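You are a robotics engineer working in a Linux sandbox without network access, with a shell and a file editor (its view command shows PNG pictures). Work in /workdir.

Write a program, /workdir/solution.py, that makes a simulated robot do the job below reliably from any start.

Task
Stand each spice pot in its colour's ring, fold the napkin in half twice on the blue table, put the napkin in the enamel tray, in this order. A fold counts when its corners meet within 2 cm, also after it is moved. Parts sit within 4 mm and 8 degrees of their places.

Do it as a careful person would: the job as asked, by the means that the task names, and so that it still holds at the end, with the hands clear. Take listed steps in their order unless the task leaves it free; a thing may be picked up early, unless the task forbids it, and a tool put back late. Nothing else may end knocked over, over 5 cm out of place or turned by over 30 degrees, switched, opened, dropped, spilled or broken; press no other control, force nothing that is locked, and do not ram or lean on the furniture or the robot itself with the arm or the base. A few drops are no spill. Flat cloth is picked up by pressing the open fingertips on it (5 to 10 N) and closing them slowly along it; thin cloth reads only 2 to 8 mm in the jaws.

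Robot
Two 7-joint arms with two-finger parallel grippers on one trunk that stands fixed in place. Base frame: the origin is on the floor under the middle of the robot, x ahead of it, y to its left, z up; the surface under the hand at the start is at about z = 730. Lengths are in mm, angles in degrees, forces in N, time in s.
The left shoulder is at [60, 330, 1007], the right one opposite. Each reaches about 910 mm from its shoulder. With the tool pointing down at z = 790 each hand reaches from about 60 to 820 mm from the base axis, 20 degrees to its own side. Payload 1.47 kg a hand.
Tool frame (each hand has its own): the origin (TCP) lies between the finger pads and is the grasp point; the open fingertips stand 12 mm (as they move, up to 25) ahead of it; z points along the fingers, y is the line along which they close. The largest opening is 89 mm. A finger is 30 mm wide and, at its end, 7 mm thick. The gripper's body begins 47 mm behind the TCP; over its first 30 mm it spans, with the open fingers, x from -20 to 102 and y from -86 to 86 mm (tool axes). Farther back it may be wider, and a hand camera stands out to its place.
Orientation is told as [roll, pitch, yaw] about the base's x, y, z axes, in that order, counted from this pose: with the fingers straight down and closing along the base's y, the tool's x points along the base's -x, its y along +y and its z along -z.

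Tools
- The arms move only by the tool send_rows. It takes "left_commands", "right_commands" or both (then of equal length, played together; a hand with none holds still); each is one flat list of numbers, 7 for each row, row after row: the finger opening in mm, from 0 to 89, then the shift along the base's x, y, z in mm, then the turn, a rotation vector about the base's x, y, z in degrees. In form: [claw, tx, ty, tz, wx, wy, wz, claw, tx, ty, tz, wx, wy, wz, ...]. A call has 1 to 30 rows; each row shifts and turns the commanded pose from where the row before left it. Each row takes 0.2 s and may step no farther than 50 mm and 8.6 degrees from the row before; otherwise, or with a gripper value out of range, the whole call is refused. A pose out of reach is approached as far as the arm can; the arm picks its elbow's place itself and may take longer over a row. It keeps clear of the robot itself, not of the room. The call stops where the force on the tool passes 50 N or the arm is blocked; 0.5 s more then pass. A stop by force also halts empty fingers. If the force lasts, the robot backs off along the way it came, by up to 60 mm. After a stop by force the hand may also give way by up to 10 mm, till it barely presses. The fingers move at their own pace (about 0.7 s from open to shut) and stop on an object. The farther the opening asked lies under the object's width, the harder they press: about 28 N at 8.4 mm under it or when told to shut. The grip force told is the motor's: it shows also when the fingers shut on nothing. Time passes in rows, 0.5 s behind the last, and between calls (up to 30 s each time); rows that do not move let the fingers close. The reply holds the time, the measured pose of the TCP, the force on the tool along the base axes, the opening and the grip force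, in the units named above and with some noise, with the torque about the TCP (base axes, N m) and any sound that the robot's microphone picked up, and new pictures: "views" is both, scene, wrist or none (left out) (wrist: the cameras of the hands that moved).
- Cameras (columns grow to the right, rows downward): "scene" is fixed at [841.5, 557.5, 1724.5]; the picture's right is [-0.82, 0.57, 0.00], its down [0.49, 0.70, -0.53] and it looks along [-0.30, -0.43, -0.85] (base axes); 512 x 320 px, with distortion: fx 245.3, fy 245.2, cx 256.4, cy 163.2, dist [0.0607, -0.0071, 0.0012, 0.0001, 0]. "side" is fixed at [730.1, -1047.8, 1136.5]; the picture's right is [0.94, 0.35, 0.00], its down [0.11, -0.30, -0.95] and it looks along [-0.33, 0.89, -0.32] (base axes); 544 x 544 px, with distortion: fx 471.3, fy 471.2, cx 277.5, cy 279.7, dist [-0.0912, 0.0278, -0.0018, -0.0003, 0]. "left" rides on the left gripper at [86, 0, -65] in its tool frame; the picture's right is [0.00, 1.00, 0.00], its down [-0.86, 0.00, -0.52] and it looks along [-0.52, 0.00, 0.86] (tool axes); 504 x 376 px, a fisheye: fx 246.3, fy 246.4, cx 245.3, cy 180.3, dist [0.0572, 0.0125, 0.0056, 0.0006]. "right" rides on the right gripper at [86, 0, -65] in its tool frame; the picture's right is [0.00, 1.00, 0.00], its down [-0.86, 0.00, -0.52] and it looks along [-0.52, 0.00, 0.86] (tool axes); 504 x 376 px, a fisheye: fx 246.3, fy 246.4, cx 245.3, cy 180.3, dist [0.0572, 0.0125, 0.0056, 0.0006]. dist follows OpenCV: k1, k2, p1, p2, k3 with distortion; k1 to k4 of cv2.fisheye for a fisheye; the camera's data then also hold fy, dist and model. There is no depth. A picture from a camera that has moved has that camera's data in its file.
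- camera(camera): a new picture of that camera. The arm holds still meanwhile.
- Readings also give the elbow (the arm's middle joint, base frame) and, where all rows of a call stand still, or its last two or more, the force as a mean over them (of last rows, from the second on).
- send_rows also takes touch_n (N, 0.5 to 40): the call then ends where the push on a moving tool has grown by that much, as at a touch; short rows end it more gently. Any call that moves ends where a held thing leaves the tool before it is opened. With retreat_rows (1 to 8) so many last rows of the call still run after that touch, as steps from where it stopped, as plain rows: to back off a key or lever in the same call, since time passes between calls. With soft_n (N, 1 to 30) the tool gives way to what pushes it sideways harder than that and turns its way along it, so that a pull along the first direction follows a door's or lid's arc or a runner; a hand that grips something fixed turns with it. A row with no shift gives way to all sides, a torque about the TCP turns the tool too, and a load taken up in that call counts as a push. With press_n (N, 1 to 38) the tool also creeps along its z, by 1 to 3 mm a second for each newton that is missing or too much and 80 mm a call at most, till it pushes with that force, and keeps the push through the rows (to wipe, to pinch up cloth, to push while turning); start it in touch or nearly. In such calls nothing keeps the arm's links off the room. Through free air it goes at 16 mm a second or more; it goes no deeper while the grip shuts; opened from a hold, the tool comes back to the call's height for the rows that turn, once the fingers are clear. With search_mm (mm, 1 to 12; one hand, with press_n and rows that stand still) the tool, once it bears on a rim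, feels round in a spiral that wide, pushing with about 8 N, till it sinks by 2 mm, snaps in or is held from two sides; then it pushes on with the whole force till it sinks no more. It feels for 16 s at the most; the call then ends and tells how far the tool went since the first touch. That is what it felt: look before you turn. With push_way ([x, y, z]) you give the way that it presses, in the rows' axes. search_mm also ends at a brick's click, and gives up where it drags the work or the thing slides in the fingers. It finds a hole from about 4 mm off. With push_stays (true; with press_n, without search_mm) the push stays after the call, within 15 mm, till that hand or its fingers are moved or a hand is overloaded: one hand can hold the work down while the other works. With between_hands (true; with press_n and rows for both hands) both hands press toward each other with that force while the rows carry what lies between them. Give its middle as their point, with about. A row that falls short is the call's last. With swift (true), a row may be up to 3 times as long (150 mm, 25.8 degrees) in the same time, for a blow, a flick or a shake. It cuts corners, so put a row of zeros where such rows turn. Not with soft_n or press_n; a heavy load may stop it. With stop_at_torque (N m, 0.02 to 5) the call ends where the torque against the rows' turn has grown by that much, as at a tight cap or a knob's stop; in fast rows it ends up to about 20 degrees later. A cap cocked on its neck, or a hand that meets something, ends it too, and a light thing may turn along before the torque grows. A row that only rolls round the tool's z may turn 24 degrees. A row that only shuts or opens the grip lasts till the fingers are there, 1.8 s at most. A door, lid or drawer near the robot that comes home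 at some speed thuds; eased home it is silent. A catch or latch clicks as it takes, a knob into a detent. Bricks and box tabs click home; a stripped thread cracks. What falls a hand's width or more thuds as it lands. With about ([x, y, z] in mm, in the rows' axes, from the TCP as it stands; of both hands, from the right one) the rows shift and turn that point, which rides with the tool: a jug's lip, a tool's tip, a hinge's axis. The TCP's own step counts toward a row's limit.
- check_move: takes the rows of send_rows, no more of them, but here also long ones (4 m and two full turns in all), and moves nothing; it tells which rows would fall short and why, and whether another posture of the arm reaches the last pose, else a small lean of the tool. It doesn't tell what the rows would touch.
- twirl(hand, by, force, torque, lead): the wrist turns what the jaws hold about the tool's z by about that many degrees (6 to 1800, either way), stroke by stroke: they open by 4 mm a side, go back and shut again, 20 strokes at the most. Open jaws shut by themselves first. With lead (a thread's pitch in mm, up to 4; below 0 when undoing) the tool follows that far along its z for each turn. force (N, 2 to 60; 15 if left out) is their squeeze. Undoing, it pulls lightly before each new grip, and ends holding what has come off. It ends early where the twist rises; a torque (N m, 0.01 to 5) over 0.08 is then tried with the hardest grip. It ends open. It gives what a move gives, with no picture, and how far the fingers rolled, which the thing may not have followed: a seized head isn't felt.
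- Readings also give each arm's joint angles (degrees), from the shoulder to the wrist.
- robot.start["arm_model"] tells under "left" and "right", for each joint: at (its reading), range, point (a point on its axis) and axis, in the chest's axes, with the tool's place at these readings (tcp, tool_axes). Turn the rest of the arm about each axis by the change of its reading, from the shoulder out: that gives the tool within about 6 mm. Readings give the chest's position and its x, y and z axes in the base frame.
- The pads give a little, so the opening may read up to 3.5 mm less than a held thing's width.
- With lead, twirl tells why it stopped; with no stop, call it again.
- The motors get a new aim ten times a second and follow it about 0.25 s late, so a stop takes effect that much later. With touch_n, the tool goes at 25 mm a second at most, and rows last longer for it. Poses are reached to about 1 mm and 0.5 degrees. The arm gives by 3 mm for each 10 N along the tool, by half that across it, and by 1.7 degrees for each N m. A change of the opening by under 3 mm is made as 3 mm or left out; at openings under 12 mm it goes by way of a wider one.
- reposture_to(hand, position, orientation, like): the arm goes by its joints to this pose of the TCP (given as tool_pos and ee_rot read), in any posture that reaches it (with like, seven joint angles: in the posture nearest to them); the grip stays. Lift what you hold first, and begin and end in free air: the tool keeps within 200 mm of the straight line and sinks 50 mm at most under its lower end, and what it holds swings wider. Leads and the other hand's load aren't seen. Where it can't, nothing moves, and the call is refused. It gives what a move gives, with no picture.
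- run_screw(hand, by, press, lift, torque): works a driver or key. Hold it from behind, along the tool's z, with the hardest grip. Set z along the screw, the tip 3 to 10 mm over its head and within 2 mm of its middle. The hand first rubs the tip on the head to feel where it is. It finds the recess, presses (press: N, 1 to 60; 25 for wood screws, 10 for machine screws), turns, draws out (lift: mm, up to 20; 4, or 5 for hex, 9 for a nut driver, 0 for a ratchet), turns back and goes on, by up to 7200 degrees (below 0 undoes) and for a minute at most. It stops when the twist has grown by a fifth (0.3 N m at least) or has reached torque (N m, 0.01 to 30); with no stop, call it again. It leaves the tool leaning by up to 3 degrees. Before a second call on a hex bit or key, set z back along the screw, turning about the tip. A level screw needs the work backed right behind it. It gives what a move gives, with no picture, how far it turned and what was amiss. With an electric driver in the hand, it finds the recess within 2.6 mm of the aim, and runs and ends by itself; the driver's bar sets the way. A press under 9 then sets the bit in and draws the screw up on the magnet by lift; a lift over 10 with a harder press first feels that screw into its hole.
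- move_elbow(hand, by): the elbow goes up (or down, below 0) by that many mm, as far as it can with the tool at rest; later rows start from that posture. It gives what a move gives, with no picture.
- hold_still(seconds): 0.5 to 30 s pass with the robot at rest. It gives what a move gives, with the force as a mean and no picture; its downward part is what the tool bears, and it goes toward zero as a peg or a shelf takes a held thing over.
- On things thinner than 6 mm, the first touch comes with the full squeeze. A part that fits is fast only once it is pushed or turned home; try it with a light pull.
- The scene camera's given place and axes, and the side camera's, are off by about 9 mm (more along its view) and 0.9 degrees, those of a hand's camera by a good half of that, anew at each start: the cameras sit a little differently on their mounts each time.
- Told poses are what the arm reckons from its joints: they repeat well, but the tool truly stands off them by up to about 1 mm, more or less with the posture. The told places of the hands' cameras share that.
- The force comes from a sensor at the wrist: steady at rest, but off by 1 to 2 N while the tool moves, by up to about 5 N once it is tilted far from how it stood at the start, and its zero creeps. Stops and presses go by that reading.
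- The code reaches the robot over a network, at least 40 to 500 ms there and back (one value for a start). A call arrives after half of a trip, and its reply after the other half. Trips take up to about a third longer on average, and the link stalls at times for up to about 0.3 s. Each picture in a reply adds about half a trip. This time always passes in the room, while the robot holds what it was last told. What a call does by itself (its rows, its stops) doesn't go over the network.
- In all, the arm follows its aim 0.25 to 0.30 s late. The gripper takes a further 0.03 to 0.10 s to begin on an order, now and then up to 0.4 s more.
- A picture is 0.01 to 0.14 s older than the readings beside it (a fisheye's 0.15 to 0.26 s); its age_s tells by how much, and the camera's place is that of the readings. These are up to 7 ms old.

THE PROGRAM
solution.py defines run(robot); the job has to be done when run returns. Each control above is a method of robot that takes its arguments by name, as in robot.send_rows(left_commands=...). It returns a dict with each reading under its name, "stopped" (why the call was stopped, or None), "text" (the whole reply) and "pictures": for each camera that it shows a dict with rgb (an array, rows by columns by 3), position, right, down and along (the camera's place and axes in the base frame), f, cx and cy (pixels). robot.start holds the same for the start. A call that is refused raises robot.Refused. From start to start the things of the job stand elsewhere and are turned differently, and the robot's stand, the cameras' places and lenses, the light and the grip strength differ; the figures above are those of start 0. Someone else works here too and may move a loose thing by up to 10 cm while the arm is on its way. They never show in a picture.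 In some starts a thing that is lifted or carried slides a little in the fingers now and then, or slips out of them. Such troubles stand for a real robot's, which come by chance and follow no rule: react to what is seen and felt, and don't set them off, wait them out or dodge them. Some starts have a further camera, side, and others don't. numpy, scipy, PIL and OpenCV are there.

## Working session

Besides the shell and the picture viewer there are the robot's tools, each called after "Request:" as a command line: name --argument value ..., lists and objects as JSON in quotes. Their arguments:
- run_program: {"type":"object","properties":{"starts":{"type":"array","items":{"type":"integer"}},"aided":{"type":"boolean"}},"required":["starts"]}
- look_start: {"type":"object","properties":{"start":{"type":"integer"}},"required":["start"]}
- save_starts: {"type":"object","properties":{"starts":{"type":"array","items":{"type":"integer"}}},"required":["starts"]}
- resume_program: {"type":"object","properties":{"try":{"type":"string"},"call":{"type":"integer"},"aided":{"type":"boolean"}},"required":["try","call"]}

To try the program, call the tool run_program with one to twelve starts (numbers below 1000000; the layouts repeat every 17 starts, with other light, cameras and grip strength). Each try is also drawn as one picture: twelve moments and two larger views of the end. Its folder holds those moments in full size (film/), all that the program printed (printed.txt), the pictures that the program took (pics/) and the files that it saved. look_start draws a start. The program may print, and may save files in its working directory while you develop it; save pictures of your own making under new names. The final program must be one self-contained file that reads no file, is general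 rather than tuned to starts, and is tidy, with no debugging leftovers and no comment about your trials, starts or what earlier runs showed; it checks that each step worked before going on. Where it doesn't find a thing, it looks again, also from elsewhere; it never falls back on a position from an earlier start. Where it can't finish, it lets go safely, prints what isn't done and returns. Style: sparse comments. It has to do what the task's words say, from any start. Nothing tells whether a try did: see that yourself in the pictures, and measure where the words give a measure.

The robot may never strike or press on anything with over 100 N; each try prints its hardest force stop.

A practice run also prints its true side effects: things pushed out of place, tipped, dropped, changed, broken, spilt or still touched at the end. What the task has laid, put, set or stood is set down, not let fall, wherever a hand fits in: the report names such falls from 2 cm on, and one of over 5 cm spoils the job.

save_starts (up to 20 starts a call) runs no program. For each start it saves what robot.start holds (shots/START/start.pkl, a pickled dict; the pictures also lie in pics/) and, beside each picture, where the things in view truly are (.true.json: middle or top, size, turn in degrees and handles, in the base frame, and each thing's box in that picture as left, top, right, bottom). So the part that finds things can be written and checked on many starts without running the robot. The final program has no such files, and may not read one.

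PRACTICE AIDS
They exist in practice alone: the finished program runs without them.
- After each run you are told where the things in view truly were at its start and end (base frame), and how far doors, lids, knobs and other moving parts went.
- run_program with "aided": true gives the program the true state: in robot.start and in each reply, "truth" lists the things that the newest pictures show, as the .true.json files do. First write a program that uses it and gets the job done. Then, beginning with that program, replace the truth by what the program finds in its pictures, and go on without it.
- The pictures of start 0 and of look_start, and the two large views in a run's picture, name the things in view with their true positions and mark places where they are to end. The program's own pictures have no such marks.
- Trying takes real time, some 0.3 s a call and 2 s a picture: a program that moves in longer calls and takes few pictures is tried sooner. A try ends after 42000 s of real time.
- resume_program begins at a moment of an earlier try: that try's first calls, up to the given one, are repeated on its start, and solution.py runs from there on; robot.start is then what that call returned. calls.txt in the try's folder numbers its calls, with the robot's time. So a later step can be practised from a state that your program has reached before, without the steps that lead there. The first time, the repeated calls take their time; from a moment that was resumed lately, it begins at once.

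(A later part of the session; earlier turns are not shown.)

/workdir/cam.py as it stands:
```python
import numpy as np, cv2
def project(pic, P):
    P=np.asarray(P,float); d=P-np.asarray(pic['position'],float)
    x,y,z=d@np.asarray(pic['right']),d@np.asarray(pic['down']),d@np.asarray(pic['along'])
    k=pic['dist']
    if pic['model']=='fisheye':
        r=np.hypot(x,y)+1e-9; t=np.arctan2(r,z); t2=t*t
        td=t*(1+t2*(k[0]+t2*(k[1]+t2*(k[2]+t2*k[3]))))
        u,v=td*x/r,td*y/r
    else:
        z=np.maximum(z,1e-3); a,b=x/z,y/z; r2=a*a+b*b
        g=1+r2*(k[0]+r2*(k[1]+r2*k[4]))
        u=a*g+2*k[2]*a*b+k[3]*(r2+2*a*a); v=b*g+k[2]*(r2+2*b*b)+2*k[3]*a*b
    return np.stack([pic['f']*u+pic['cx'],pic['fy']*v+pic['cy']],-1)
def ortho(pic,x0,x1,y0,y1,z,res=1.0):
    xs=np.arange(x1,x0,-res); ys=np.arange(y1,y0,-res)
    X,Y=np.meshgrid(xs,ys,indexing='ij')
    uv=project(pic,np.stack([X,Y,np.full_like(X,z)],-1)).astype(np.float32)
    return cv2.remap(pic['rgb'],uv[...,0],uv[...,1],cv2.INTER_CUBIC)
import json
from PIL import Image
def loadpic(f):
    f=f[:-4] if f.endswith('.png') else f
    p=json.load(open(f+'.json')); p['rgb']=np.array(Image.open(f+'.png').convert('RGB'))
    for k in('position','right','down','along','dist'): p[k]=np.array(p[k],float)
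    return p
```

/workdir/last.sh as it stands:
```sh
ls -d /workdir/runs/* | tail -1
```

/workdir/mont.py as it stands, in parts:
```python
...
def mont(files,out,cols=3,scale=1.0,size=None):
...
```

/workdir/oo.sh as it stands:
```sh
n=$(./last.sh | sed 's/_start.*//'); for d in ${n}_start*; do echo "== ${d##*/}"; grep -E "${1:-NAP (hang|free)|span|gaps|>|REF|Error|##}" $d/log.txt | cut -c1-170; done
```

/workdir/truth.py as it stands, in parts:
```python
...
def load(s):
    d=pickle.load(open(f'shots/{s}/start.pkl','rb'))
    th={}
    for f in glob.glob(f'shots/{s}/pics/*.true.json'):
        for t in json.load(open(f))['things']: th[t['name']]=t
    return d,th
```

```bash
cd /workdir; ./oo.sh 'NAP (cycle[2-4]|ironed|fold|in|dock|press)|>|REF|Error|## offs|  W' | sed 's/, /,/g' | cut -c1-150
```

```text
== 070_start0
   NAP cycle2 #64 [[250,296,731],[578,270,731],[580,-49,737],[247,-45,731]] 0.97 740.0 d [329,319,333,341,477,456]
      W [[250,296,731],[578,270,731],[580,-49,737],[247,-45,731]]
      W [[250,296,731],[579,270,731],[581,-49,736],[247,-45,731]]
      W [[250,296,731],[582,269,730],[584,-47,730],[247,-45,731]]
      W [[247,298,731],[583,291,730],[584,-47,730],[251,-40,731]]
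      W [[247,298,731],[585,288,731],[585,-47,732],[251,-40,731]]
   NAP ironed #71 [[247,298,731],[585,288,731],[585,-47,732],[251,-40,731]] 1.0 736.0 d [338,335,334,338,482,468]
      W [[247,298,731],[585,288,731],[585,-47,732],[251,-40,731]]
      W [[247,298,731],[585,288,731],[585,-47,732],[251,-40,731]]
      W [[247,298,731],[585,288,731],[585,-47,732],[251,-40,731]]
      W [[247,298,731],[586,287,731],[585,-48,732],[251,-40,731]]
      W [[253,302,731],[550,285,731],[551,-42,730],[252,-39,731]]
      W [[253,302,731],[506,278,777],[506,-42,775],[252,-39,731]]
      W [[253,302,731],[506,284,777],[506,-48,775],[252,-38,731]]
      W [[253,302,731],[299,290,759],[303,-39,759],[251,-38,731]]
      W [[248,302,731],[278,290,735],[280,-39,735],[248,-37,731]]
      W [[248,302,731],[253,287,746],[267,-37,752],[248,-37,732]]
      W [[248,302,731],[248,286,742],[249,-43,739],[248,-37,731]]
   NAP fold1 #88 [[248,302,731],[248,286,742],[249,-43,739],[248,-37,731]] 0.52 748.0 d [19,329,10,339,345,323]
   ## offs fold1 #88 [[0,-16,11],[1,-6,8]] max 345
      W [[248,302,731],[248,286,742],[249,-43,739],[248,-37,731]]
      W [[248,302,731],[248,286,742],[249,-43,739],[248,-37,731]]
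      W [[249,302,731],[246,287,738],[249,-43,739],[248,-37,731]]
      W [[249,304,730],[245,289,731],[249,-43,739],[248,-37,731]]
      W [[249,304,730],[245,289,731],[249,-43,739],[248,-37,731]]
      W [[248,301,731],[247,286,739],[249,-43,739],[248,-37,731]]
   NAP ironed #96 [[248,301,731],[247,286,739],[249,-43,739],[248,-37,731]] 0.52 748.0 d [17,329,10,338,344,323]
      W [[248,301,731],[247,286,739],[249,-43,739],[248,-37,731]]
      W [[248,301,731],[247,286,739],[249,-43,739],[248,-37,731]]
      W [[248,301,731],[247,286,740],[249,-43,739],[248,-37,731]]
      W [[249,302,730],[247,289,735],[249,-43,739],[248,-37,731]]
      W [[250,253,731],[255,252,761],[252,-38,739],[250,-32,731]]
      W [[248,210,776],[253,209,806],[253,-48,738],[252,-42,731]]
      W [[250,7,764],[255,6,793],[253,-49,738],[252,-43,731]]
      W [[250,-14,739],[254,-16,769],[254,-50,739],[252,-43,731]]
      W [[249,-26,750],[253,-44,748],[254,-50,739],[252,-43,731]]
      W [[248,-51,740],[251,-50,739],[254,-50,738],[252,-43,731]]
   NAP fold2 #112 [[248,-51,740],[251,-50,739],[254,-50,738],[252,-43,731]] 0.27 753.0 d [3,3,10,12,6,10]
   ## offs fold2 #112 [[-4,-8,9],[-1,-7,8],[2,-7,7]] max 13
   NAP docked #122 [[248,-51,740],[251,-50,739],[254,-50,738],[252,-43,731]] 0.27 753.0 d [3,3,10,12,6,10]
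   ## offs docked #122 [[-4,-8,9],[-1,-7,8],[2,-7,7]] max 13
      W [[248,-51,740],[251,-50,739],[254,-50,738],[252,-43,731]]
      W [[248,-51,740],[251,-50,739],[254,-50,738],[252,-43,731]]
      W [[249,-51,740],[252,-50,738],[255,-50,737],[253,-43,731]]
      W [[248,-51,739],[252,-50,738],[255,-50,737],[253,-43,731]]
      W [[245,-46,737],[250,-47,737],[250,-48,737],[249,-41,731]]
      W [[250,191,739],[256,190,739],[251,181,740],[253,181,735]]
      W [[251,191,739],[258,189,739],[253,180,740],[255,181,735]]
     > right hand out of reach,approached as far as the arm can: row 2 (row 2: the arm would meet the other arm; short by 19.0 mm and 0.0 degrees)
   NAP in #137 [[251,191,739],[258,189,739],[253,180,740],[255,181,735]] 0.27 767.0 d [7,10,5,11,11,9]
   ## offs in #137 [[-4,10,4],[3,8,4],[-2,-1,5]] max 11
   NAP pressed #145 [[253,189,739],[260,188,739],[255,179,740],[257,180,735]] 0.27 767.0 d [7,10,5,10,10,9]
   ## offs pressed #145 [[-4,9,4],[3,8,4],[-2,-1,5]] max 11
   ## offs home #155 [[-6,-3,4],[-8,4,4],[2,2,5]] max 10
== 070_start12
   NAP cycle2 #54 [[333,205,731],[662,193,735],[669,-129,733],[337,-135,731]] 0.98 740.0 d [329,322,332,340,473,461]
      W [[333,205,731],[662,193,735],[669,-129,733],[337,-135,731]]
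      W [[333,205,731],[663,194,733],[669,-129,733],[337,-135,731]]
      W [[333,205,731],[665,193,730],[671,-127,730],[337,-135,731]]
      W [[329,205,731],[666,207,730],[671,-128,730],[339,-134,731]]
      W [[329,205,731],[665,207,731],[676,-128,732],[340,-133,731]]
   NAP ironed #61 [[329,205,731],[665,207,731],[676,-128,732],[340,-133,731]] 1.0 737.0 d [336,335,336,338,480,470]
      W [[329,205,731],[665,207,731],[676,-128,732],[340,-133,731]]
      W [[329,205,731],[665,207,731],[676,-128,732],[340,-133,731]]
      W [[329,205,731],[665,207,731],[676,-128,732],[340,-133,731]]
      W [[329,205,731],[666,207,731],[676,-128,732],[340,-133,731]]
      W [[332,207,731],[630,192,731],[637,-130,731],[343,-133,731]]
      W [[332,207,731],[587,191,777],[596,-130,778],[343,-133,731]]
      W [[332,207,731],[587,195,778],[597,-134,777],[343,-133,731]]
      W [[331,207,731],[382,192,760],[392,-133,759],[343,-133,731]]
      W [[329,207,731],[359,192,736],[370,-134,736],[341,-128,734]]
      W [[329,207,731],[347,190,748],[361,-133,747],[341,-130,731]]
      W [[329,207,731],[334,194,746],[331,-131,739],[341,-130,732]]
   NAP fold1 #78 [[329,207,731],[334,194,746],[331,-131,739],[341,-130,732]] 0.51 747.0 d [20,325,12,337,338,324]
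   ## offs fold1 #78 [[5,-13,15],[-10,-1,7]] max 338
      W [[329,207,731],[334,194,746],[331,-131,739],[341,-130,732]]
      W [[329,207,731],[334,194,746],[331,-131,739],[341,-130,732]]
      W [[329,207,731],[330,196,736],[331,-131,739],[341,-130,732]]
      W [[330,209,730],[330,198,731],[331,-131,739],[341,-130,732]]
      W [[330,209,730],[330,198,731],[331,-131,739],[341,-130,732]]
      W [[328,206,731],[331,194,741],[331,-131,739],[341,-130,732]]
   NAP ironed #86 [[328,206,731],[331,194,741],[331,-131,739],[341,-130,732]] 0.51 748.0 d [15,325,12,336,337,324]
      W [[328,206,731],[331,194,741],[331,-131,739],[341,-130,732]]
      W [[328,206,731],[331,194,741],[331,-131,739],[341,-130,732]]
      W [[328,206,731],[331,194,741],[331,-131,740],[341,-130,732]]
      W [[329,207,731],[332,194,742],[331,-131,740],[341,-130,732]]
      W [[332,163,733],[334,165,746],[331,-125,740],[342,-126,732]]
      W [[328,121,772],[330,121,792],[331,-126,740],[342,-126,732]]
      W [[334,-80,759],[336,-80,778],[331,-126,739],[342,-126,732]]
      W [[334,-103,737],[336,-102,754],[332,-126,738],[343,-126,732]]
      W [[336,-114,752],[341,-121,765],[333,-146,736],[346,-140,731]]
      W [[343,-204,742],[345,-211,735],[336,-197,731],[352,-189,731]]
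   NAP fold2 #102 [[343,-204,742],[345,-211,735],[336,-197,731],[352,-189,731]] 0.27 770.0 d [10,17,17,20,14,23]
   ## offs fold2 #102 [[-9,-15,11],[-7,-22,4],[-16,-8,0]] max 23
   NAP docked #112 [[343,-204,742],[345,-211,735],[336,-197,731],[352,-189,731]] 0.27 770.0 d [10,17,17,20,14,23]
   ## offs docked #112 [[-9,-15,11],[-7,-22,4],[-16,-8,0]] max 23
      W [[343,-204,742],[345,-211,735],[336,-197,731],[352,-189,731]]
      W [[343,-204,742],[345,-211,735],[336,-197,731],[352,-189,731]]
      W [[343,-204,742],[345,-211,735],[336,-197,731],[352,-189,731]]
      W [[343,-204,742],[345,-211,735],[336,-197,731],[352,-189,731]]
      W [[343,-204,742],[345,-211,735],[336,-197,731],[352,-189,731]]
== 070_start13
   NAP cycle2 #54 [[277,149,731],[603,185,731],[615,-137,731],[311,-81,731]] 0.86 764.0 d [327,322,309,232,442,394]
   NAP cycle3 #74 [[311,202,731],[637,202,731],[638,-138,731],[328,-112,731]] 0.98 739.0 d [326,340,311,314,471,440]
   NAP cycle4 #94 [[280,194,731],[612,168,731],[594,-152,756],[287,-129,731]] 0.97 756.0 d [333,321,308,323,467,440]
      W [[280,194,731],[612,168,731],[594,-152,756],[287,-129,731]]
      W [[280,194,731],[612,168,731],[585,-158,735],[287,-129,731]]
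      W [[280,194,731],[615,167,731],[591,-159,732],[287,-129,731]]
      W [[276,207,731],[615,200,731],[592,-135,732],[301,-113,731]]
      W [[276,207,731],[612,202,731],[605,-132,731],[301,-113,731]]
   NAP ironed #101 [[276,207,731],[612,202,731],[605,-132,731],[301,-113,731]] 0.99 741.0 d [336,334,304,320,472,442]
      W [[276,207,731],[612,202,731],[605,-132,731],[301,-113,731]]
      W [[276,207,731],[612,202,731],[605,-132,731],[301,-113,731]]
      W [[276,207,731],[612,202,731],[606,-132,731],[301,-113,731]]
      W [[276,207,731],[613,202,731],[607,-131,731],[301,-113,731]]
      W [[277,210,731],[577,196,731],[567,-131,730],[303,-111,731]]
      W [[277,210,731],[533,192,774],[529,-130,773],[303,-111,731]]
      W [[277,210,731],[533,201,774],[530,-138,774],[303,-111,731]]
      W [[272,211,731],[328,212,761],[354,-124,759],[303,-108,731]]
      W [[263,211,731],[306,211,736],[332,-125,735],[304,-107,731]]
      W [[263,211,731],[306,208,736],[339,-123,734],[304,-107,731]]
      W [[263,211,731],[324,208,736],[339,-123,735],[304,-107,731]]
   NAP fold1 #118 [[263,211,731],[324,208,736],[339,-123,735],[304,-107,731]] 0.49 749.0 d [61,331,38,320,342,315]
   ## offs fold1 #118 [[61,-3,5],[35,-16,4]] max 343
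      W [[263,211,731],[324,208,736],[339,-123,735],[304,-107,731]]
      W [[263,211,731],[324,208,736],[339,-123,735],[304,-107,731]]
      W [[262,211,731],[334,208,733],[339,-123,735],[304,-107,731]]
      W [[262,212,731],[336,210,732],[339,-122,736],[304,-107,731]]
      W [[262,212,731],[336,210,732],[339,-122,736],[304,-107,731]]
      W [[262,212,731],[334,209,733],[339,-122,736],[304,-107,731]]
   NAP ironed #126 [[262,212,731],[334,209,733],[339,-122,736],[304,-107,731]] 0.49 749.0 d [72,331,38,321,342,317]
      W [[262,212,731],[334,209,733],[339,-122,736],[304,-107,731]]
      W [[262,212,731],[334,209,733],[339,-122,736],[304,-107,731]]
      W [[262,212,731],[334,209,734],[339,-122,736],[304,-107,731]]
      W [[263,212,731],[334,208,738],[339,-122,736],[304,-107,731]]
      W [[280,183,734],[333,181,760],[338,-115,737],[303,-100,731]]
== 070_start2
   NAP cycle2 #54 [[250,173,731],[575,153,731],[581,-165,731],[250,-168,731]] 0.97 742.0 d [325,318,331,341,473,456]
      W [[250,173,731],[575,153,731],[581,-165,731],[250,-168,731]]
      W [[250,173,731],[576,153,731],[582,-165,731],[250,-168,731]]
      W [[250,173,731],[580,152,730],[583,-165,730],[250,-168,731]]
      W [[244,174,731],[581,170,730],[584,-166,730],[251,-166,731]]
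      W [[243,174,731],[579,173,731],[587,-163,731],[252,-166,731]]
   NAP ironed #61 [[243,174,731],[579,173,731],[587,-163,731],[252,-166,731]] 1.0 737.0 d [336,336,335,340,481,471]
      W [[243,174,731],[579,173,731],[587,-163,731],[252,-166,731]]
      W [[243,174,731],[579,173,731],[587,-163,731],[252,-166,731]]
      W [[243,174,731],[579,173,731],[587,-163,731],[252,-166,731]]
      W [[243,174,731],[580,172,731],[587,-163,731],[252,-166,731]]
      W [[244,167,731],[544,169,732],[548,-160,732],[275,-173,731]]
      W [[244,167,731],[501,160,779],[509,-160,780],[275,-173,731]]
      W [[244,167,731],[501,164,779],[509,-166,780],[275,-173,731]]
      W [[244,167,731],[295,164,761],[304,-164,761],[275,-173,731]]
      W [[243,167,731],[274,164,737],[283,-163,737],[273,-164,731]]
      W [[241,166,731],[245,159,746],[261,-159,757],[272,-166,731]]
      W [[241,166,731],[240,159,743],[235,-161,739],[272,-167,731]]
   NAP fold1 #78 [[241,166,731],[240,159,743],[235,-161,739],[272,-167,731]] 0.53 749.0 d [13,320,38,334,327,327]
   ## offs fold1 #78 [[-1,-7,12],[-37,6,8]] max 334
      W [[241,166,731],[240,159,743],[235,-161,739],[272,-167,731]]
     > the right wrist leant on something,up to 27 N
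     > stops so far: 1
      W [[241,166,731],[240,159,743],[235,-161,739],[272,-167,731]]
== 070_start4
   NAP cycle2 #64 [[238,272,731],[574,264,731],[578,-51,745],[248,-64,731]] 0.99 745.0 d [336,315,330,336,469,462]
      W [[238,272,731],[574,264,731],[578,-51,745],[248,-64,731]]
      W [[238,272,731],[574,264,731],[582,-54,740],[248,-64,731]]
      W [[238,272,731],[577,263,730],[585,-56,730],[248,-64,731]]
      W [[238,274,731],[578,280,730],[586,-58,730],[251,-60,731]]
      W [[239,274,731],[579,276,731],[586,-55,745],[251,-60,731]]
   NAP ironed #71 [[239,274,731],[579,276,731],[586,-55,745],[251,-60,731]] 1.0 745.0 d [340,331,335,334,478,469]
      W [[239,274,731],[579,276,731],[587,-56,745],[251,-60,731]]
      W [[239,274,731],[579,276,731],[587,-56,745],[251,-60,731]]
      W [[239,274,731],[579,276,731],[587,-56,745],[251,-60,731]]
      W [[239,274,731],[580,276,731],[587,-59,741],[251,-60,731]]
      W [[245,276,731],[545,271,730],[545,-51,750],[254,-60,731]]
      W [[245,276,731],[511,252,775],[507,-51,799],[254,-60,731]]
      W [[244,277,731],[511,260,775],[506,-58,799],[254,-60,731]]
      W [[244,277,731],[304,258,758],[304,-57,780],[254,-60,731]]
      W [[241,276,731],[281,257,734],[282,-58,760],[251,-58,732]]
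      W [[241,276,731],[280,251,737],[251,-58,752],[250,-57,732]]
      W [[240,276,731],[247,261,751],[205,-43,731],[250,-57,732]]
   NAP fold1 #88 [[240,276,731],[247,261,751],[205,-43,731],[250,-57,732]] 0.53 751.0 d [25,307,47,333,320,318]
   ## offs fold1 #88 [[7,-15,20],[-45,14,-1]] max 333
      W [[240,276,731],[247,261,751],[205,-43,731],[250,-57,732]]
      W [[240,276,731],[247,261,751],[205,-43,731],[250,-57,732]]
      W [[240,276,731],[250,264,735],[206,-43,731],[250,-57,732]]
      W [[241,278,731],[251,262,732],[207,-43,731],[250,-57,732]]
      W [[241,278,731],[251,262,732],[207,-43,731],[250,-57,732]]
      W [[240,276,731],[249,266,739],[207,-43,731],[250,-57,732]]
   NAP ironed #96 [[240,276,731],[249,266,739],[207,-43,731],[250,-57,732]] 0.53 749.0 d [15,311,45,333,320,323]
      W [[240,276,731],[249,266,739],[207,-43,731],[250,-57,732]]
      W [[240,276,731],[249,266,739],[207,-43,731],[250,-57,732]]
      W [[240,276,731],[250,267,739],[207,-43,731],[250,-57,732]]
      W [[241,278,731],[250,268,739],[208,-42,731],[250,-57,732]]
      W [[242,236,732],[258,238,758],[210,-41,731],[252,-56,732]]
      W [[237,197,770],[251,197,802],[209,-42,731],[252,-57,732]]
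      W [[225,40,742],[237,2,791],[209,-45,731],[252,-57,732]]
      W [[223,14,740],[238,-20,767],[209,-49,731],[258,-62,732]]
      W [[225,13,749],[236,-54,758],[208,-48,731],[259,-61,732]]
      W [[219,-16,755],[227,-72,732],[205,-49,731],[256,-66,732]]
108 reposture_to REFUSED it found no way there; nothing moved
   NAP fold2 #113 [[219,-16,755],[227,-72,732],[205,-49,731],[256,-66,732]] 0.29 755.0 d [61,31,53,66,43,29]
   ## offs fold2 #113 [[-37,50,23],[-29,-6,0],[-51,17,-1]] max 66
   NAP docked #123 [[219,-16,755],[227,-72,732],[205,-49,731],[256,-66,732]] 0.29 755.0 d [61,31,53,66,43,29]
   ## offs docked #123 [[-37,50,23],[-29,-6,0],[-51,17,-1]] max 66
      W [[219,-16,755],[227,-72,732],[205,-49,731],[256,-66,732]]
      W [[219,-16,755],[227,-72,732],[205,-49,731],[256,-66,732]]
      W [[219,-16,755],[227,-72,732],[205,-49,731],[256,-66,732]]
      W [[221,-16,756],[228,-72,733],[206,-49,731],[256,-66,732]]
      W [[223,-14,756],[230,-69,733],[208,-46,731],[259,-63,732]]
== 070_start7
   NAP cycle2 #64 [[280,344,731],[609,323,731],[616,4,732],[283,4,731]] 0.97 742.0 d [329,319,333,340,478,456]
      W [[280,344,731],[609,323,731],[616,4,732],[283,4,731]]
      W [[280,344,731],[610,323,731],[616,5,732],[283,4,731]]
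      W [[280,344,731],[613,323,730],[618,6,730],[283,4,731]]
      W [[275,346,731],[615,345,730],[619,7,730],[285,9,731]]
      W [[275,346,731],[614,343,731],[620,9,731],[285,9,731]]
   NAP ironed #71 [[275,346,731],[614,343,731],[620,9,731],[285,9,731]] 1.0 737.0 d [339,334,335,337,482,468]
      W [[275,346,731],[614,343,731],[620,9,731],[285,9,731]]
      W [[275,346,731],[614,343,731],[620,9,731],[285,9,731]]
      W [[275,346,731],[614,343,731],[620,9,731],[285,9,731]]
      W [[275,346,731],[615,343,731],[620,9,731],[285,9,731]]
      W [[279,349,731],[579,338,732],[584,12,730],[286,10,731]]
      W [[280,349,731],[610,316,733],[541,16,775],[284,10,731]]
```

```bash
cd /workdir; for s in 2; do grep -A28 'NAP ironed #61' runs/070_start$s/log.txt | grep -v '  W' | cut -c1-190; tail -9 runs/070_start$s/log.txt | cut -c1-190; done; echo; tail -8 runs/070_start7/log.txt | grep -v '  W'| cut -c1-190; echo; grep -B22 'NAP cycle2' runs/070_start13/log.txt | cut -c1-190;  python3 - <<'EOF'
import glob,pickle,numpy as np,cv2
from cam import *; from mont import mont
ims=[]
for s,ks in ((0,(5,6,7,9)),(12,(3,4,5,6)),(13,(3,4,6,7)),(4,(3,5,6,7))):
  for k in ks:
    try: d=pickle.load(open(f'runs/070_start{s}/shot{k:03d}.pkl','rb'))
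    except Exception: continue
    p=d['pics']['left']; c=np.array(d['truth']['napkin']['centre']); im=ortho(p,c[0]-220,c[0]+220,c[1]-220,c[1]+220,731,440/300); cv2.putText(im,f"{s} #{d['n']}",(5,15),0,0.5,(255,255,0),1); ims.append(im)
mont(ims,'v/m.png',4)
EOF
```

```text
   NAP ironed #61 [[243, 174, 731], [579, 173, 731], [587, -163, 731], [252, -166, 731]] 1.0 737.0 d [336, 336, 335, 340, 481, 471]
62 send  2s t134  |l [554 162 879] y-89 F[0 0 0] gap23.6 g0 |r [ 559 -157  880] y91 F[0 0 0] gap24.0 g0
63 send  2s t136  |l [563 160 864] y-88 F[0 0 0] gap54.5 g0 |r [ 570 -151  862] y92 F[0 0 0] gap55.2 g0
64 send  3s t138  |l [563 161 757] y-88 F[0 0 0] gap54.5 g0 |r [ 570 -152  756] y91 F[0 0 0] gap55.2 g0
65 send press_n=9 5s t140  |l [564 161 752] y-88 F[-2  1  9] gap55.5 g2 |r [ 572 -151  752] y92 F[-1 -1 10] gap56.4 g3
66 send press_n=9 16s t143  |l [542 159 756] y-89 F[1 0 9] gap6.4 g5 |r [ 549 -151  756] y91 F[2 0 9] gap2.4 g8
67 send  10s t145  |l [500 161 803] y-89 F[0 0 0] gap2.0 g21 |r [ 509 -152  804] y91 F[0 0 0] gap2.4 g8
68 send touch_n=2 10s t146 stopped in row 4 (left hand): the force on the tool changed  |l [501 166 803] y-89 F[ 0 -2  0] gap2.0 g21 |r [ 508 -158  804] y91 F[0 1 0] gap2.4 g8
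69 send  16s t150  |l [295 166 785] y-89 F[0 0 0] gap2.0 g21 |r [ 304 -155  785] y92 F[0 0 0] gap2.4 g8
70 send  13s t152  |l [274 166 762] y-88 F[0 0 0] gap2.0 g21 |r [ 283 -154  761] y92 F[0 0 0] gap2.4 g8
71 send  8s t154  |l [258 165 761] y-89 F[0 0 0] gap30.0 g0 |r [ 267 -156  762] y92 F[0 0 0] gap30.4 g0
72 send  9s t157  |l [210 164 832] y-89 F[0 0 0] gap30.0 g0 |r [ 219 -158  831] y91 F[0 0 0] gap30.4 g0
73 send  1s t158  |r [ 219 -157  880] y91 F[0 0 0] gap30.4 g0
74 repo  2s t160  |r [ 330 -400 1001] y90 F[0 0 0] gap30.4 g0 q[-15 -40   0 145   0  74  75] e-291
75 send  1s t161  |l [210 163 880] y-88 F[0 0 0] gap30.0 g0
76 send  1s t163  |l [210 163 880] y-88 F[0 0 0] gap88.0 g0
77 repo  2s t166  |l [ 485    0 1060] y-180 F[0 0 0] gap88.0 g0 q[37 12  2 87  0 81 38] e262
78 camera {'camera': 'left'}
   ## offs fold1 #78 [[-1, -7, 12], [-37, 6, 8]] max 334
79 repo  2s t168  |l [480  80 895] y-175 F[0 0 0] gap88.0 g0 q[-10  11  43 119  -9  53  43] e312
80 repo  4s t173  |r [256 -70 895] y5 F[0 0 0] gap30.4 g0 q[  54  -23   -2  152   -1   51 -132] e-383
81 send  2s t176  |l [394  50 882] y-174 F[0 0 0] gap88.0 g0 |r [257  37 895] y5 F[0 0 0] gap30.4 g0
      W [[241, 166, 731], [240, 159, 743], [235, -161, 739], [272, -167, 731]]
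82 send  3s t178 stopped in row 3 (right hand): the arm was blocked; the comm |l [399  69 881] y-173 F[0 0 0] gap23.6 g0 |r [256  65 888] y5 F[0 0 1] gap24.4 g0
     > the right wrist leant on something, up to 27 N
     > stops so far: 1
      W [[241, 166, 731], [240, 159, 743], [235, -161, 739], [272, -167, 731]]

74 send  2s t153  |l [598 331 757] y-89 F[0 0 0] gap55.6 g0 |r [604  20 757] y91 F[0 0 0] gap55.6 g0
75 send press_n=9 6s t155  |l [599 331 752] y-89 F[-2  0 10] gap56.4 g2 |r [605  21 754] y91 F[-2 -2  8] gap56.0 g2
76 send press_n=9 15s t158  |l [577 329 756] y-89 F[2 0 8] gap7.6 g5 |r [582  21 757] y91 F[ 1 -1  9] gap7.6 g4
77 send  7s t159 stopped in row 3 (left hand): the held thing left the tool;  |l [534 331 802] y-89 F[0 0 0] gap0.0 g22 |r [541  20 801] y91 F[-1  0  0] gap2.0 g27

34 camera {'camera': 'left'}
   NAP cycle1 #34 [[342, 153, 731], [575, 119, 732], [629, -129, 764], [354, -31, 744]] 0.65 769.0 d [235, 255, 292, 184, 403, 267]
35 repo  2s t76  |l [372 171 894] y-92 F[1 0 0] gap88.4 g0 q[ 26 -18   1 148   0  50 114] e345
36 repo  2s t79  |r [386 -57 895] y82 F[0 0 0] gap49.6 g0 q[ 35  -3   4 133   0  50 137] e-306
37 send  2s t81  |l [372 142 864] y-92 F[0 0 0] gap45.9 g0 |r [386 -25 864] y82 F[0 0 0] gap45.5 g0
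38 send  3s t83  |l [373 142 759] y-92 F[-1  0  0] gap45.9 g0 |r [386 -24 759] y82 F[0 0 0] gap45.5 g0
39 send press_n=8 6s t84  |l [374 142 754] y-92 F[-1  2  9] gap46.2 g1 |r [388 -25 755] y82 F[ 1 -2  8] gap46.2 g2
40 send press_n=8 23s t88  |l [375 141 756] y-92 F[ 0 -1  7] gap1.9 g25 |r [389 -24 758] y82 F[ 1 -1  8] gap10.0 g28
41 send  13s t90  |l [510 126 951] y-87 F[0 0 0] gap1.9 g25 |r [515 -32 951] y93 F[0 0 0] gap2.2 g7
42 send  14s t92  |l [ 665  114 1074] y-90 F[0 0 0] gap1.9 g25 |r [ 662  -46 1074] y90 F[0 0 0] gap2.2 g6
43 send touch_n=2 39s t95 stopped in row 11 (right hand): the force on the tool change |l [ 665  142 1074] y-90 F[0 0 0] gap1.9 g25 |r [ 662  -73 1074] y90 F[0 0 0] gap2.2 g7
44 send  46s t99  |l [331 139 786] y-90 F[0 0 0] gap1.9 g26 |r [331 -70 785] y90 F[0 0 0] gap2.2 g7
45 send  8s t100  |l [338 140 757] y-90 F[0 0 0] gap1.9 g25 |r [340 -68 761] y90 F[0 1 8] gap2.2 g6
46 send press_n=8 9s t101  |l [339 139 756] y-90 F[-1  1  9] gap1.9 g25 |r [340 -67 761] y90 F[0 1 8] gap2.2 g6
47 send press_n=8 13s t104  |l [320 145 755] y-90 F[ 2 -1  7] gap42.2 g1 |r [320 -74 756] y90 F[2 1 8] gap42.5 g2
48 send  6s t105  |l [316 147 821] y-90 F[0 0 0] gap41.4 g0 |r [317 -76 822] y90 F[0 0 0] gap41.4 g0
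49 send  1s t106  |r [317 -77 880] y90 F[ 0  0 -1] gap41.4 g0
50 repo  2s t108  |r [ 330 -400 1000] y90 F[0 0 0] gap41.4 g0 q[-15 -40   0 146   0  74  75] e-291
51 send  1s t109  |l [316 147 879] y-90 F[0 0 0] gap41.4 g0
52 send  1s t111  |l [316 147 879] y-90 F[0 0 0] gap87.7 g0
53 repo  2s t114  |l [ 605   34 1060] y180 F[0 0 0] gap87.7 g0 q[28 32  1 57 -1 90 29] e235
54 camera {'camera': 'left'}
   NAP cycle2 #54 [[277, 149, 731], [603, 185, 731], [615, -137, 731], [311, -81, 731]] 0.86 764.0 d [327, 322, 309, 232, 442, 394]
```

View /workdir/v/m.png

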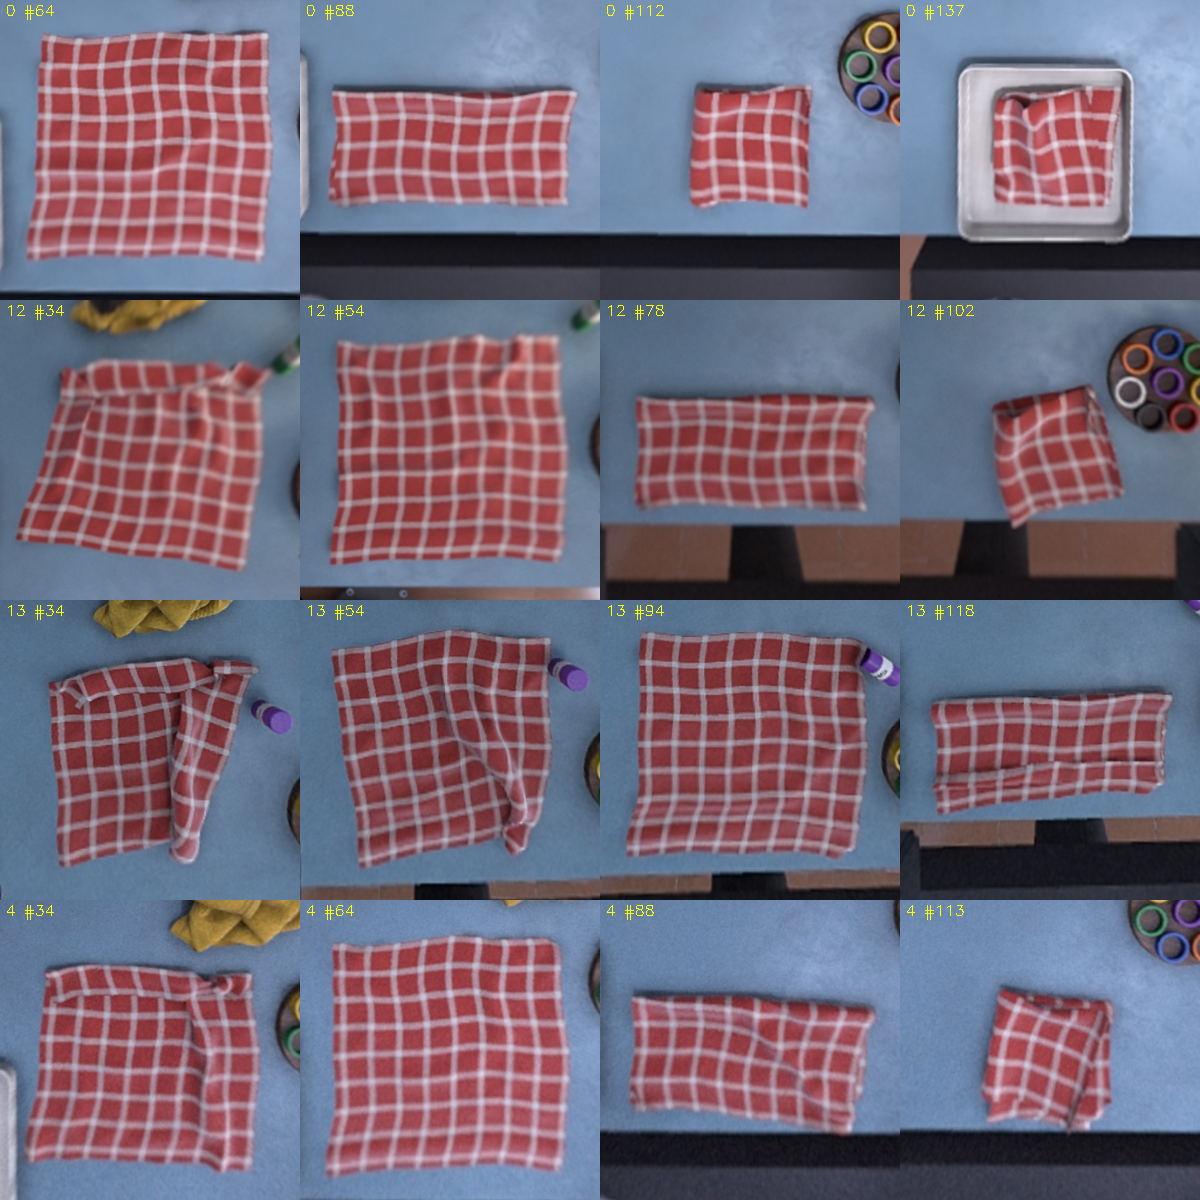

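```bash
cd /workdir && ls && cat m1_motion.py
```

```text
__pycache__
cam.py
crop.py
dev.py
dump.py
dump2.py
dv.py
dv_old.py
kin.py
last.sh
lat.py
m1_motion.py
m1_old.bak
m5_cloth.py
map.py
mont.py
o.sh
oo.sh
orth.py
pics
q.txt
runs
shots
show.sh
solution.py
spy.py
start0
t1.py
t2.py
t3.py
t4.py
t5.py
truth.py
v
v.sh
vv.py
wr.py
wx.py
zoom.py
import numpy as np
import cv2
from scipy import ndimage as ndi
from scipy.optimize import least_squares, linear_sum_assignment
from scipy.spatial.transform import Rotation

HANDS = ("left", "right")
SIDE = {"left": 1, "right": -1}
DOWN = np.diag([-1.0, 1.0, -1.0])
UP = np.array([0.0, 0.0, 1.0])
OPEN = 88
TABLE = 730


class Trouble(Exception):
    pass


def norm(v):
    return float(np.linalg.norm(v))


def unit(v):
    return np.asarray(v, float) / (norm(v) + 1e-9)


def heading(v):
    return float(np.degrees(np.arctan2(v[1], v[0])))


def way(angle):
    return np.array([np.cos(np.radians(angle)), np.sin(np.radians(angle))])


def across(v):
    return np.array([-v[1], v[0]])


def wrap(angle, period=360):
    return (angle + period / 2) % period - period / 2


def at(xy, z):
    return np.array([xy[0], xy[1], z], float)


def turn(vector):
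    return Rotation.from_rotvec(vector, degrees=True).as_matrix()


def facing(angle, lean=0.0, toward=None):
    """Tool pointing down, its camera on the side `angle`, its fingertips leaning out `toward`."""
    toward = angle if toward is None else toward
    return turn(-lean * at(across(way(toward)), 0)) @ turn((angle + 180) * UP) @ DOWN


def reach_of_tips(opening):
    return float(np.interp(opening, [0, 20, 40, 60, 75, 89], [25, 26, 24.8, 21.7, 17.6, 12.5]))


def tips(xy, z, angle, opening=0, lean=0.0, toward=None):
    """Place, axes and opening of a hand whose fingertips stand at xy, z."""
    R = facing(angle, lean, toward)
    return at(xy, z) - R[:, 2] * reach_of_tips(opening), R, opening


def need(done, what):
    if not done:
        raise Trouble(what)


class Arm:
    def __init__(self, model, start):
        axes, chest = np.array(start["chest axes"], float), np.array(start["chest position"], float)
        self.zero, self.range = np.array(model["at"], float), np.array(model["range"], float)
        self.points = np.array(model["point"]) @ axes + chest
        self.axes = np.array([unit(a) for a in np.array(model["axis"]) @ axes])
        self.tcp = np.array(model["tcp"]) @ axes + chest
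        self.tool = (np.array(model["tool_axes"]) @ axes).T
        self.shoulder = self.points[1]

    def forward(self, q):
        R, t, points, axes = np.eye(3), np.zeros(3), [], []
        for point, axis, angle in zip(self.points, self.axes, q - self.zero):
            points.append(R @ point + t)
            axes.append(R @ axis)
            Q = cv2.Rodrigues(axes[-1] * np.radians(angle))[0]
            R, t = Q @ R, Q @ (t - points[-1]) + points[-1]
        return R @ self.tcp + t, R @ self.tool, np.array(points), np.array(axes)

    def posture(self, p, R, wrist=25, elbow=0):
        """Joint angles for this pose, or None: the last joint near `wrist`, the elbow swung out by `elbow`."""
        q = np.array([heading(p - self.shoulder) * np.sign(self.axes[0, 2]), 10, 0, 100, 0, 70, 0.0])
        if elbow:
            q[:3] += [-elbow, 25, elbow]
        _, now, _, axes = self.forward(q)
        q[6] = Rotation.from_matrix(R @ now.T).as_rotvec(degrees=True) @ axes[6]
        freedom = np.array([1, 1, 0.02, 1, 1, 1, 1])
        for _ in range(40):
            x, now, points, axes = self.forward(q)
            error = np.r_[p - x, 200 * Rotation.from_matrix(R @ now.T).as_rotvec()]
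            if norm(error) < 1:
                q[6] = wrap(q[6] - wrist) + wrist
                return q
            J = np.vstack([np.cross(axes, x - points).T, 200 * axes.T])
            dq = np.degrees(freedom * (J.T @ np.linalg.solve(J * freedom @ J.T + 200 * np.eye(6), error)))
            q += dq * min(1, 20 / np.abs(dq).max())
            q[:6] = np.clip(q[:6], self.range[:6, 0] + 3, self.range[:6, 1] - 3)
            q[3] = max(q[3], 28)
        return None

    def reaches(self, p, R):
        q = self.posture(p, R, wrist=0)
        return q is not None and abs(q[6]) < 165


class Rig:
    def __init__(self, robot):
        self.robot, self.state = robot, robot.start
        self.arm = {h: Arm(robot.start["arm_model"][h], robot.start) for h in HANDS}
        self.claw = {h: OPEN if self.gap(h) > 80 else self.gap(h) * (self.gap(h) > 15) for h in HANDS}

    def place(self, hand):
        return np.array(self.state[hand + "_tool_pos"], float)

    def axes(self, hand):
        return Rotation.from_euler("xyz", self.state[hand + "_ee_rot"], degrees=True).as_matrix() @ DOWN

    def gap(self, hand):
        return self.state[hand + "_finger_gap"]

    def force(self, hand):
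        return np.array(self.state[hand + "_contact_force"], float)

    def joints(self, hand):
        return np.array(self.state[hand + "_joint angles"], float)

    def rows(self, rows, **options):
        """Plays rows; tells whether they all ran."""
        for hand, table in rows.items():
            table = np.array(table, float).reshape(-1, 7)
            self.claw[hand] = table[-1, 0]
            options[hand + "_commands"] = table.ravel().tolist()
        self.state = self.robot.send_rows(**options)
        return not self.state["stopped"] and "out of reach" not in self.state["text"]

    def move(self, paths, step=45, **options):
        """Each hand runs through its list of (place, axes, opening); what is left out stays."""
        now = {h: (self.place(h), self.axes(h), self.claw[h]) for h in paths}
        rows = {h: [] for h in paths}
        for goals in zip(*paths.values()):
            legs = {}
            for hand, goal in zip(paths, goals):
                goal = [a if b is None else b for a, b in zip(now[hand], [*goal, None, None])]
                spin = Rotation.from_matrix(goal[1] @ now[hand][1].T).as_rotvec(degrees=True)
                legs[hand] = np.r_[np.asarray(goal[0], float) - now[hand][0], spin]
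                now[hand] = goal
            n = int(np.ceil(max(max(norm(d[:3]) / step, norm(d[3:]) / 8, 1) for d in legs.values())))
            for hand, leg in legs.items():
                rows[hand] += [[now[hand][2], *(leg / n)]] * n
        count = len(next(iter(rows.values())))
        return all(self.rows({h: r[k:k + 30] for h, r in rows.items()}, **options) for k in range(0, count, 30))

    def go(self, hand, place=None, axes=None, opening=None, **options):
        return self.move({hand: [(place, axes, opening)]}, **options)

    def grip(self, hands, opening, **options):
        return self.rows({h: [[opening, 0, 0, 0, 0, 0, 0]] * 2 for h in hands}, **options)

    def swing(self, hand, place, axes, **manner):
        """Through free air to a pose, with the elbow up and the wrist unwound."""
        place = np.asarray(place, float)
        q = self.arm[hand].posture(place, axes, **manner)
        if q is None:
            return False
        q[6] = np.clip(q[6], -172, 172)
        rot = Rotation.from_matrix(axes @ DOWN).as_euler("xyz", degrees=True)
        try:
            self.state = self.robot.reposture_to(
                hand=hand, position=place.tolist(), orientation=rot.tolist(), like=q.tolist())
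        except self.robot.Refused:
            return False
        return not self.state["stopped"] and norm(self.place(hand) - place) < 8

    def reaching(self, hand, xy, z, angle, opening=0):
        """Like tips, but leaning where the upright tool would be too far from the shoulder or too near."""
        out = xy - self.arm[hand].shoulder[:2]
        upright = np.clip(norm(out), 190, np.interp(z, [735, 875, 1035, 1100], [705, 690, 640, 605]))
        return tips(xy, z, angle, opening, np.clip((norm(out) - upright) / 3.3, -20, 40), heading(out))

    def rise(self, hands, z=880):
        low = [h for h in hands if self.place(h)[2] < z - 5]
        return not low or self.move({h: [(at(self.place(h), z),)] for h in low})

    def rest(self, hand):
        """Out of the other hand's way."""
        goal = np.array([330, SIDE[hand] * 400, 1000.0])
        if norm(self.place(hand) - goal) > 30:
            self.rise([hand])
            if not self.swing(hand, goal, facing(SIDE[hand] * 90)):
                self.go(hand, goal)
```

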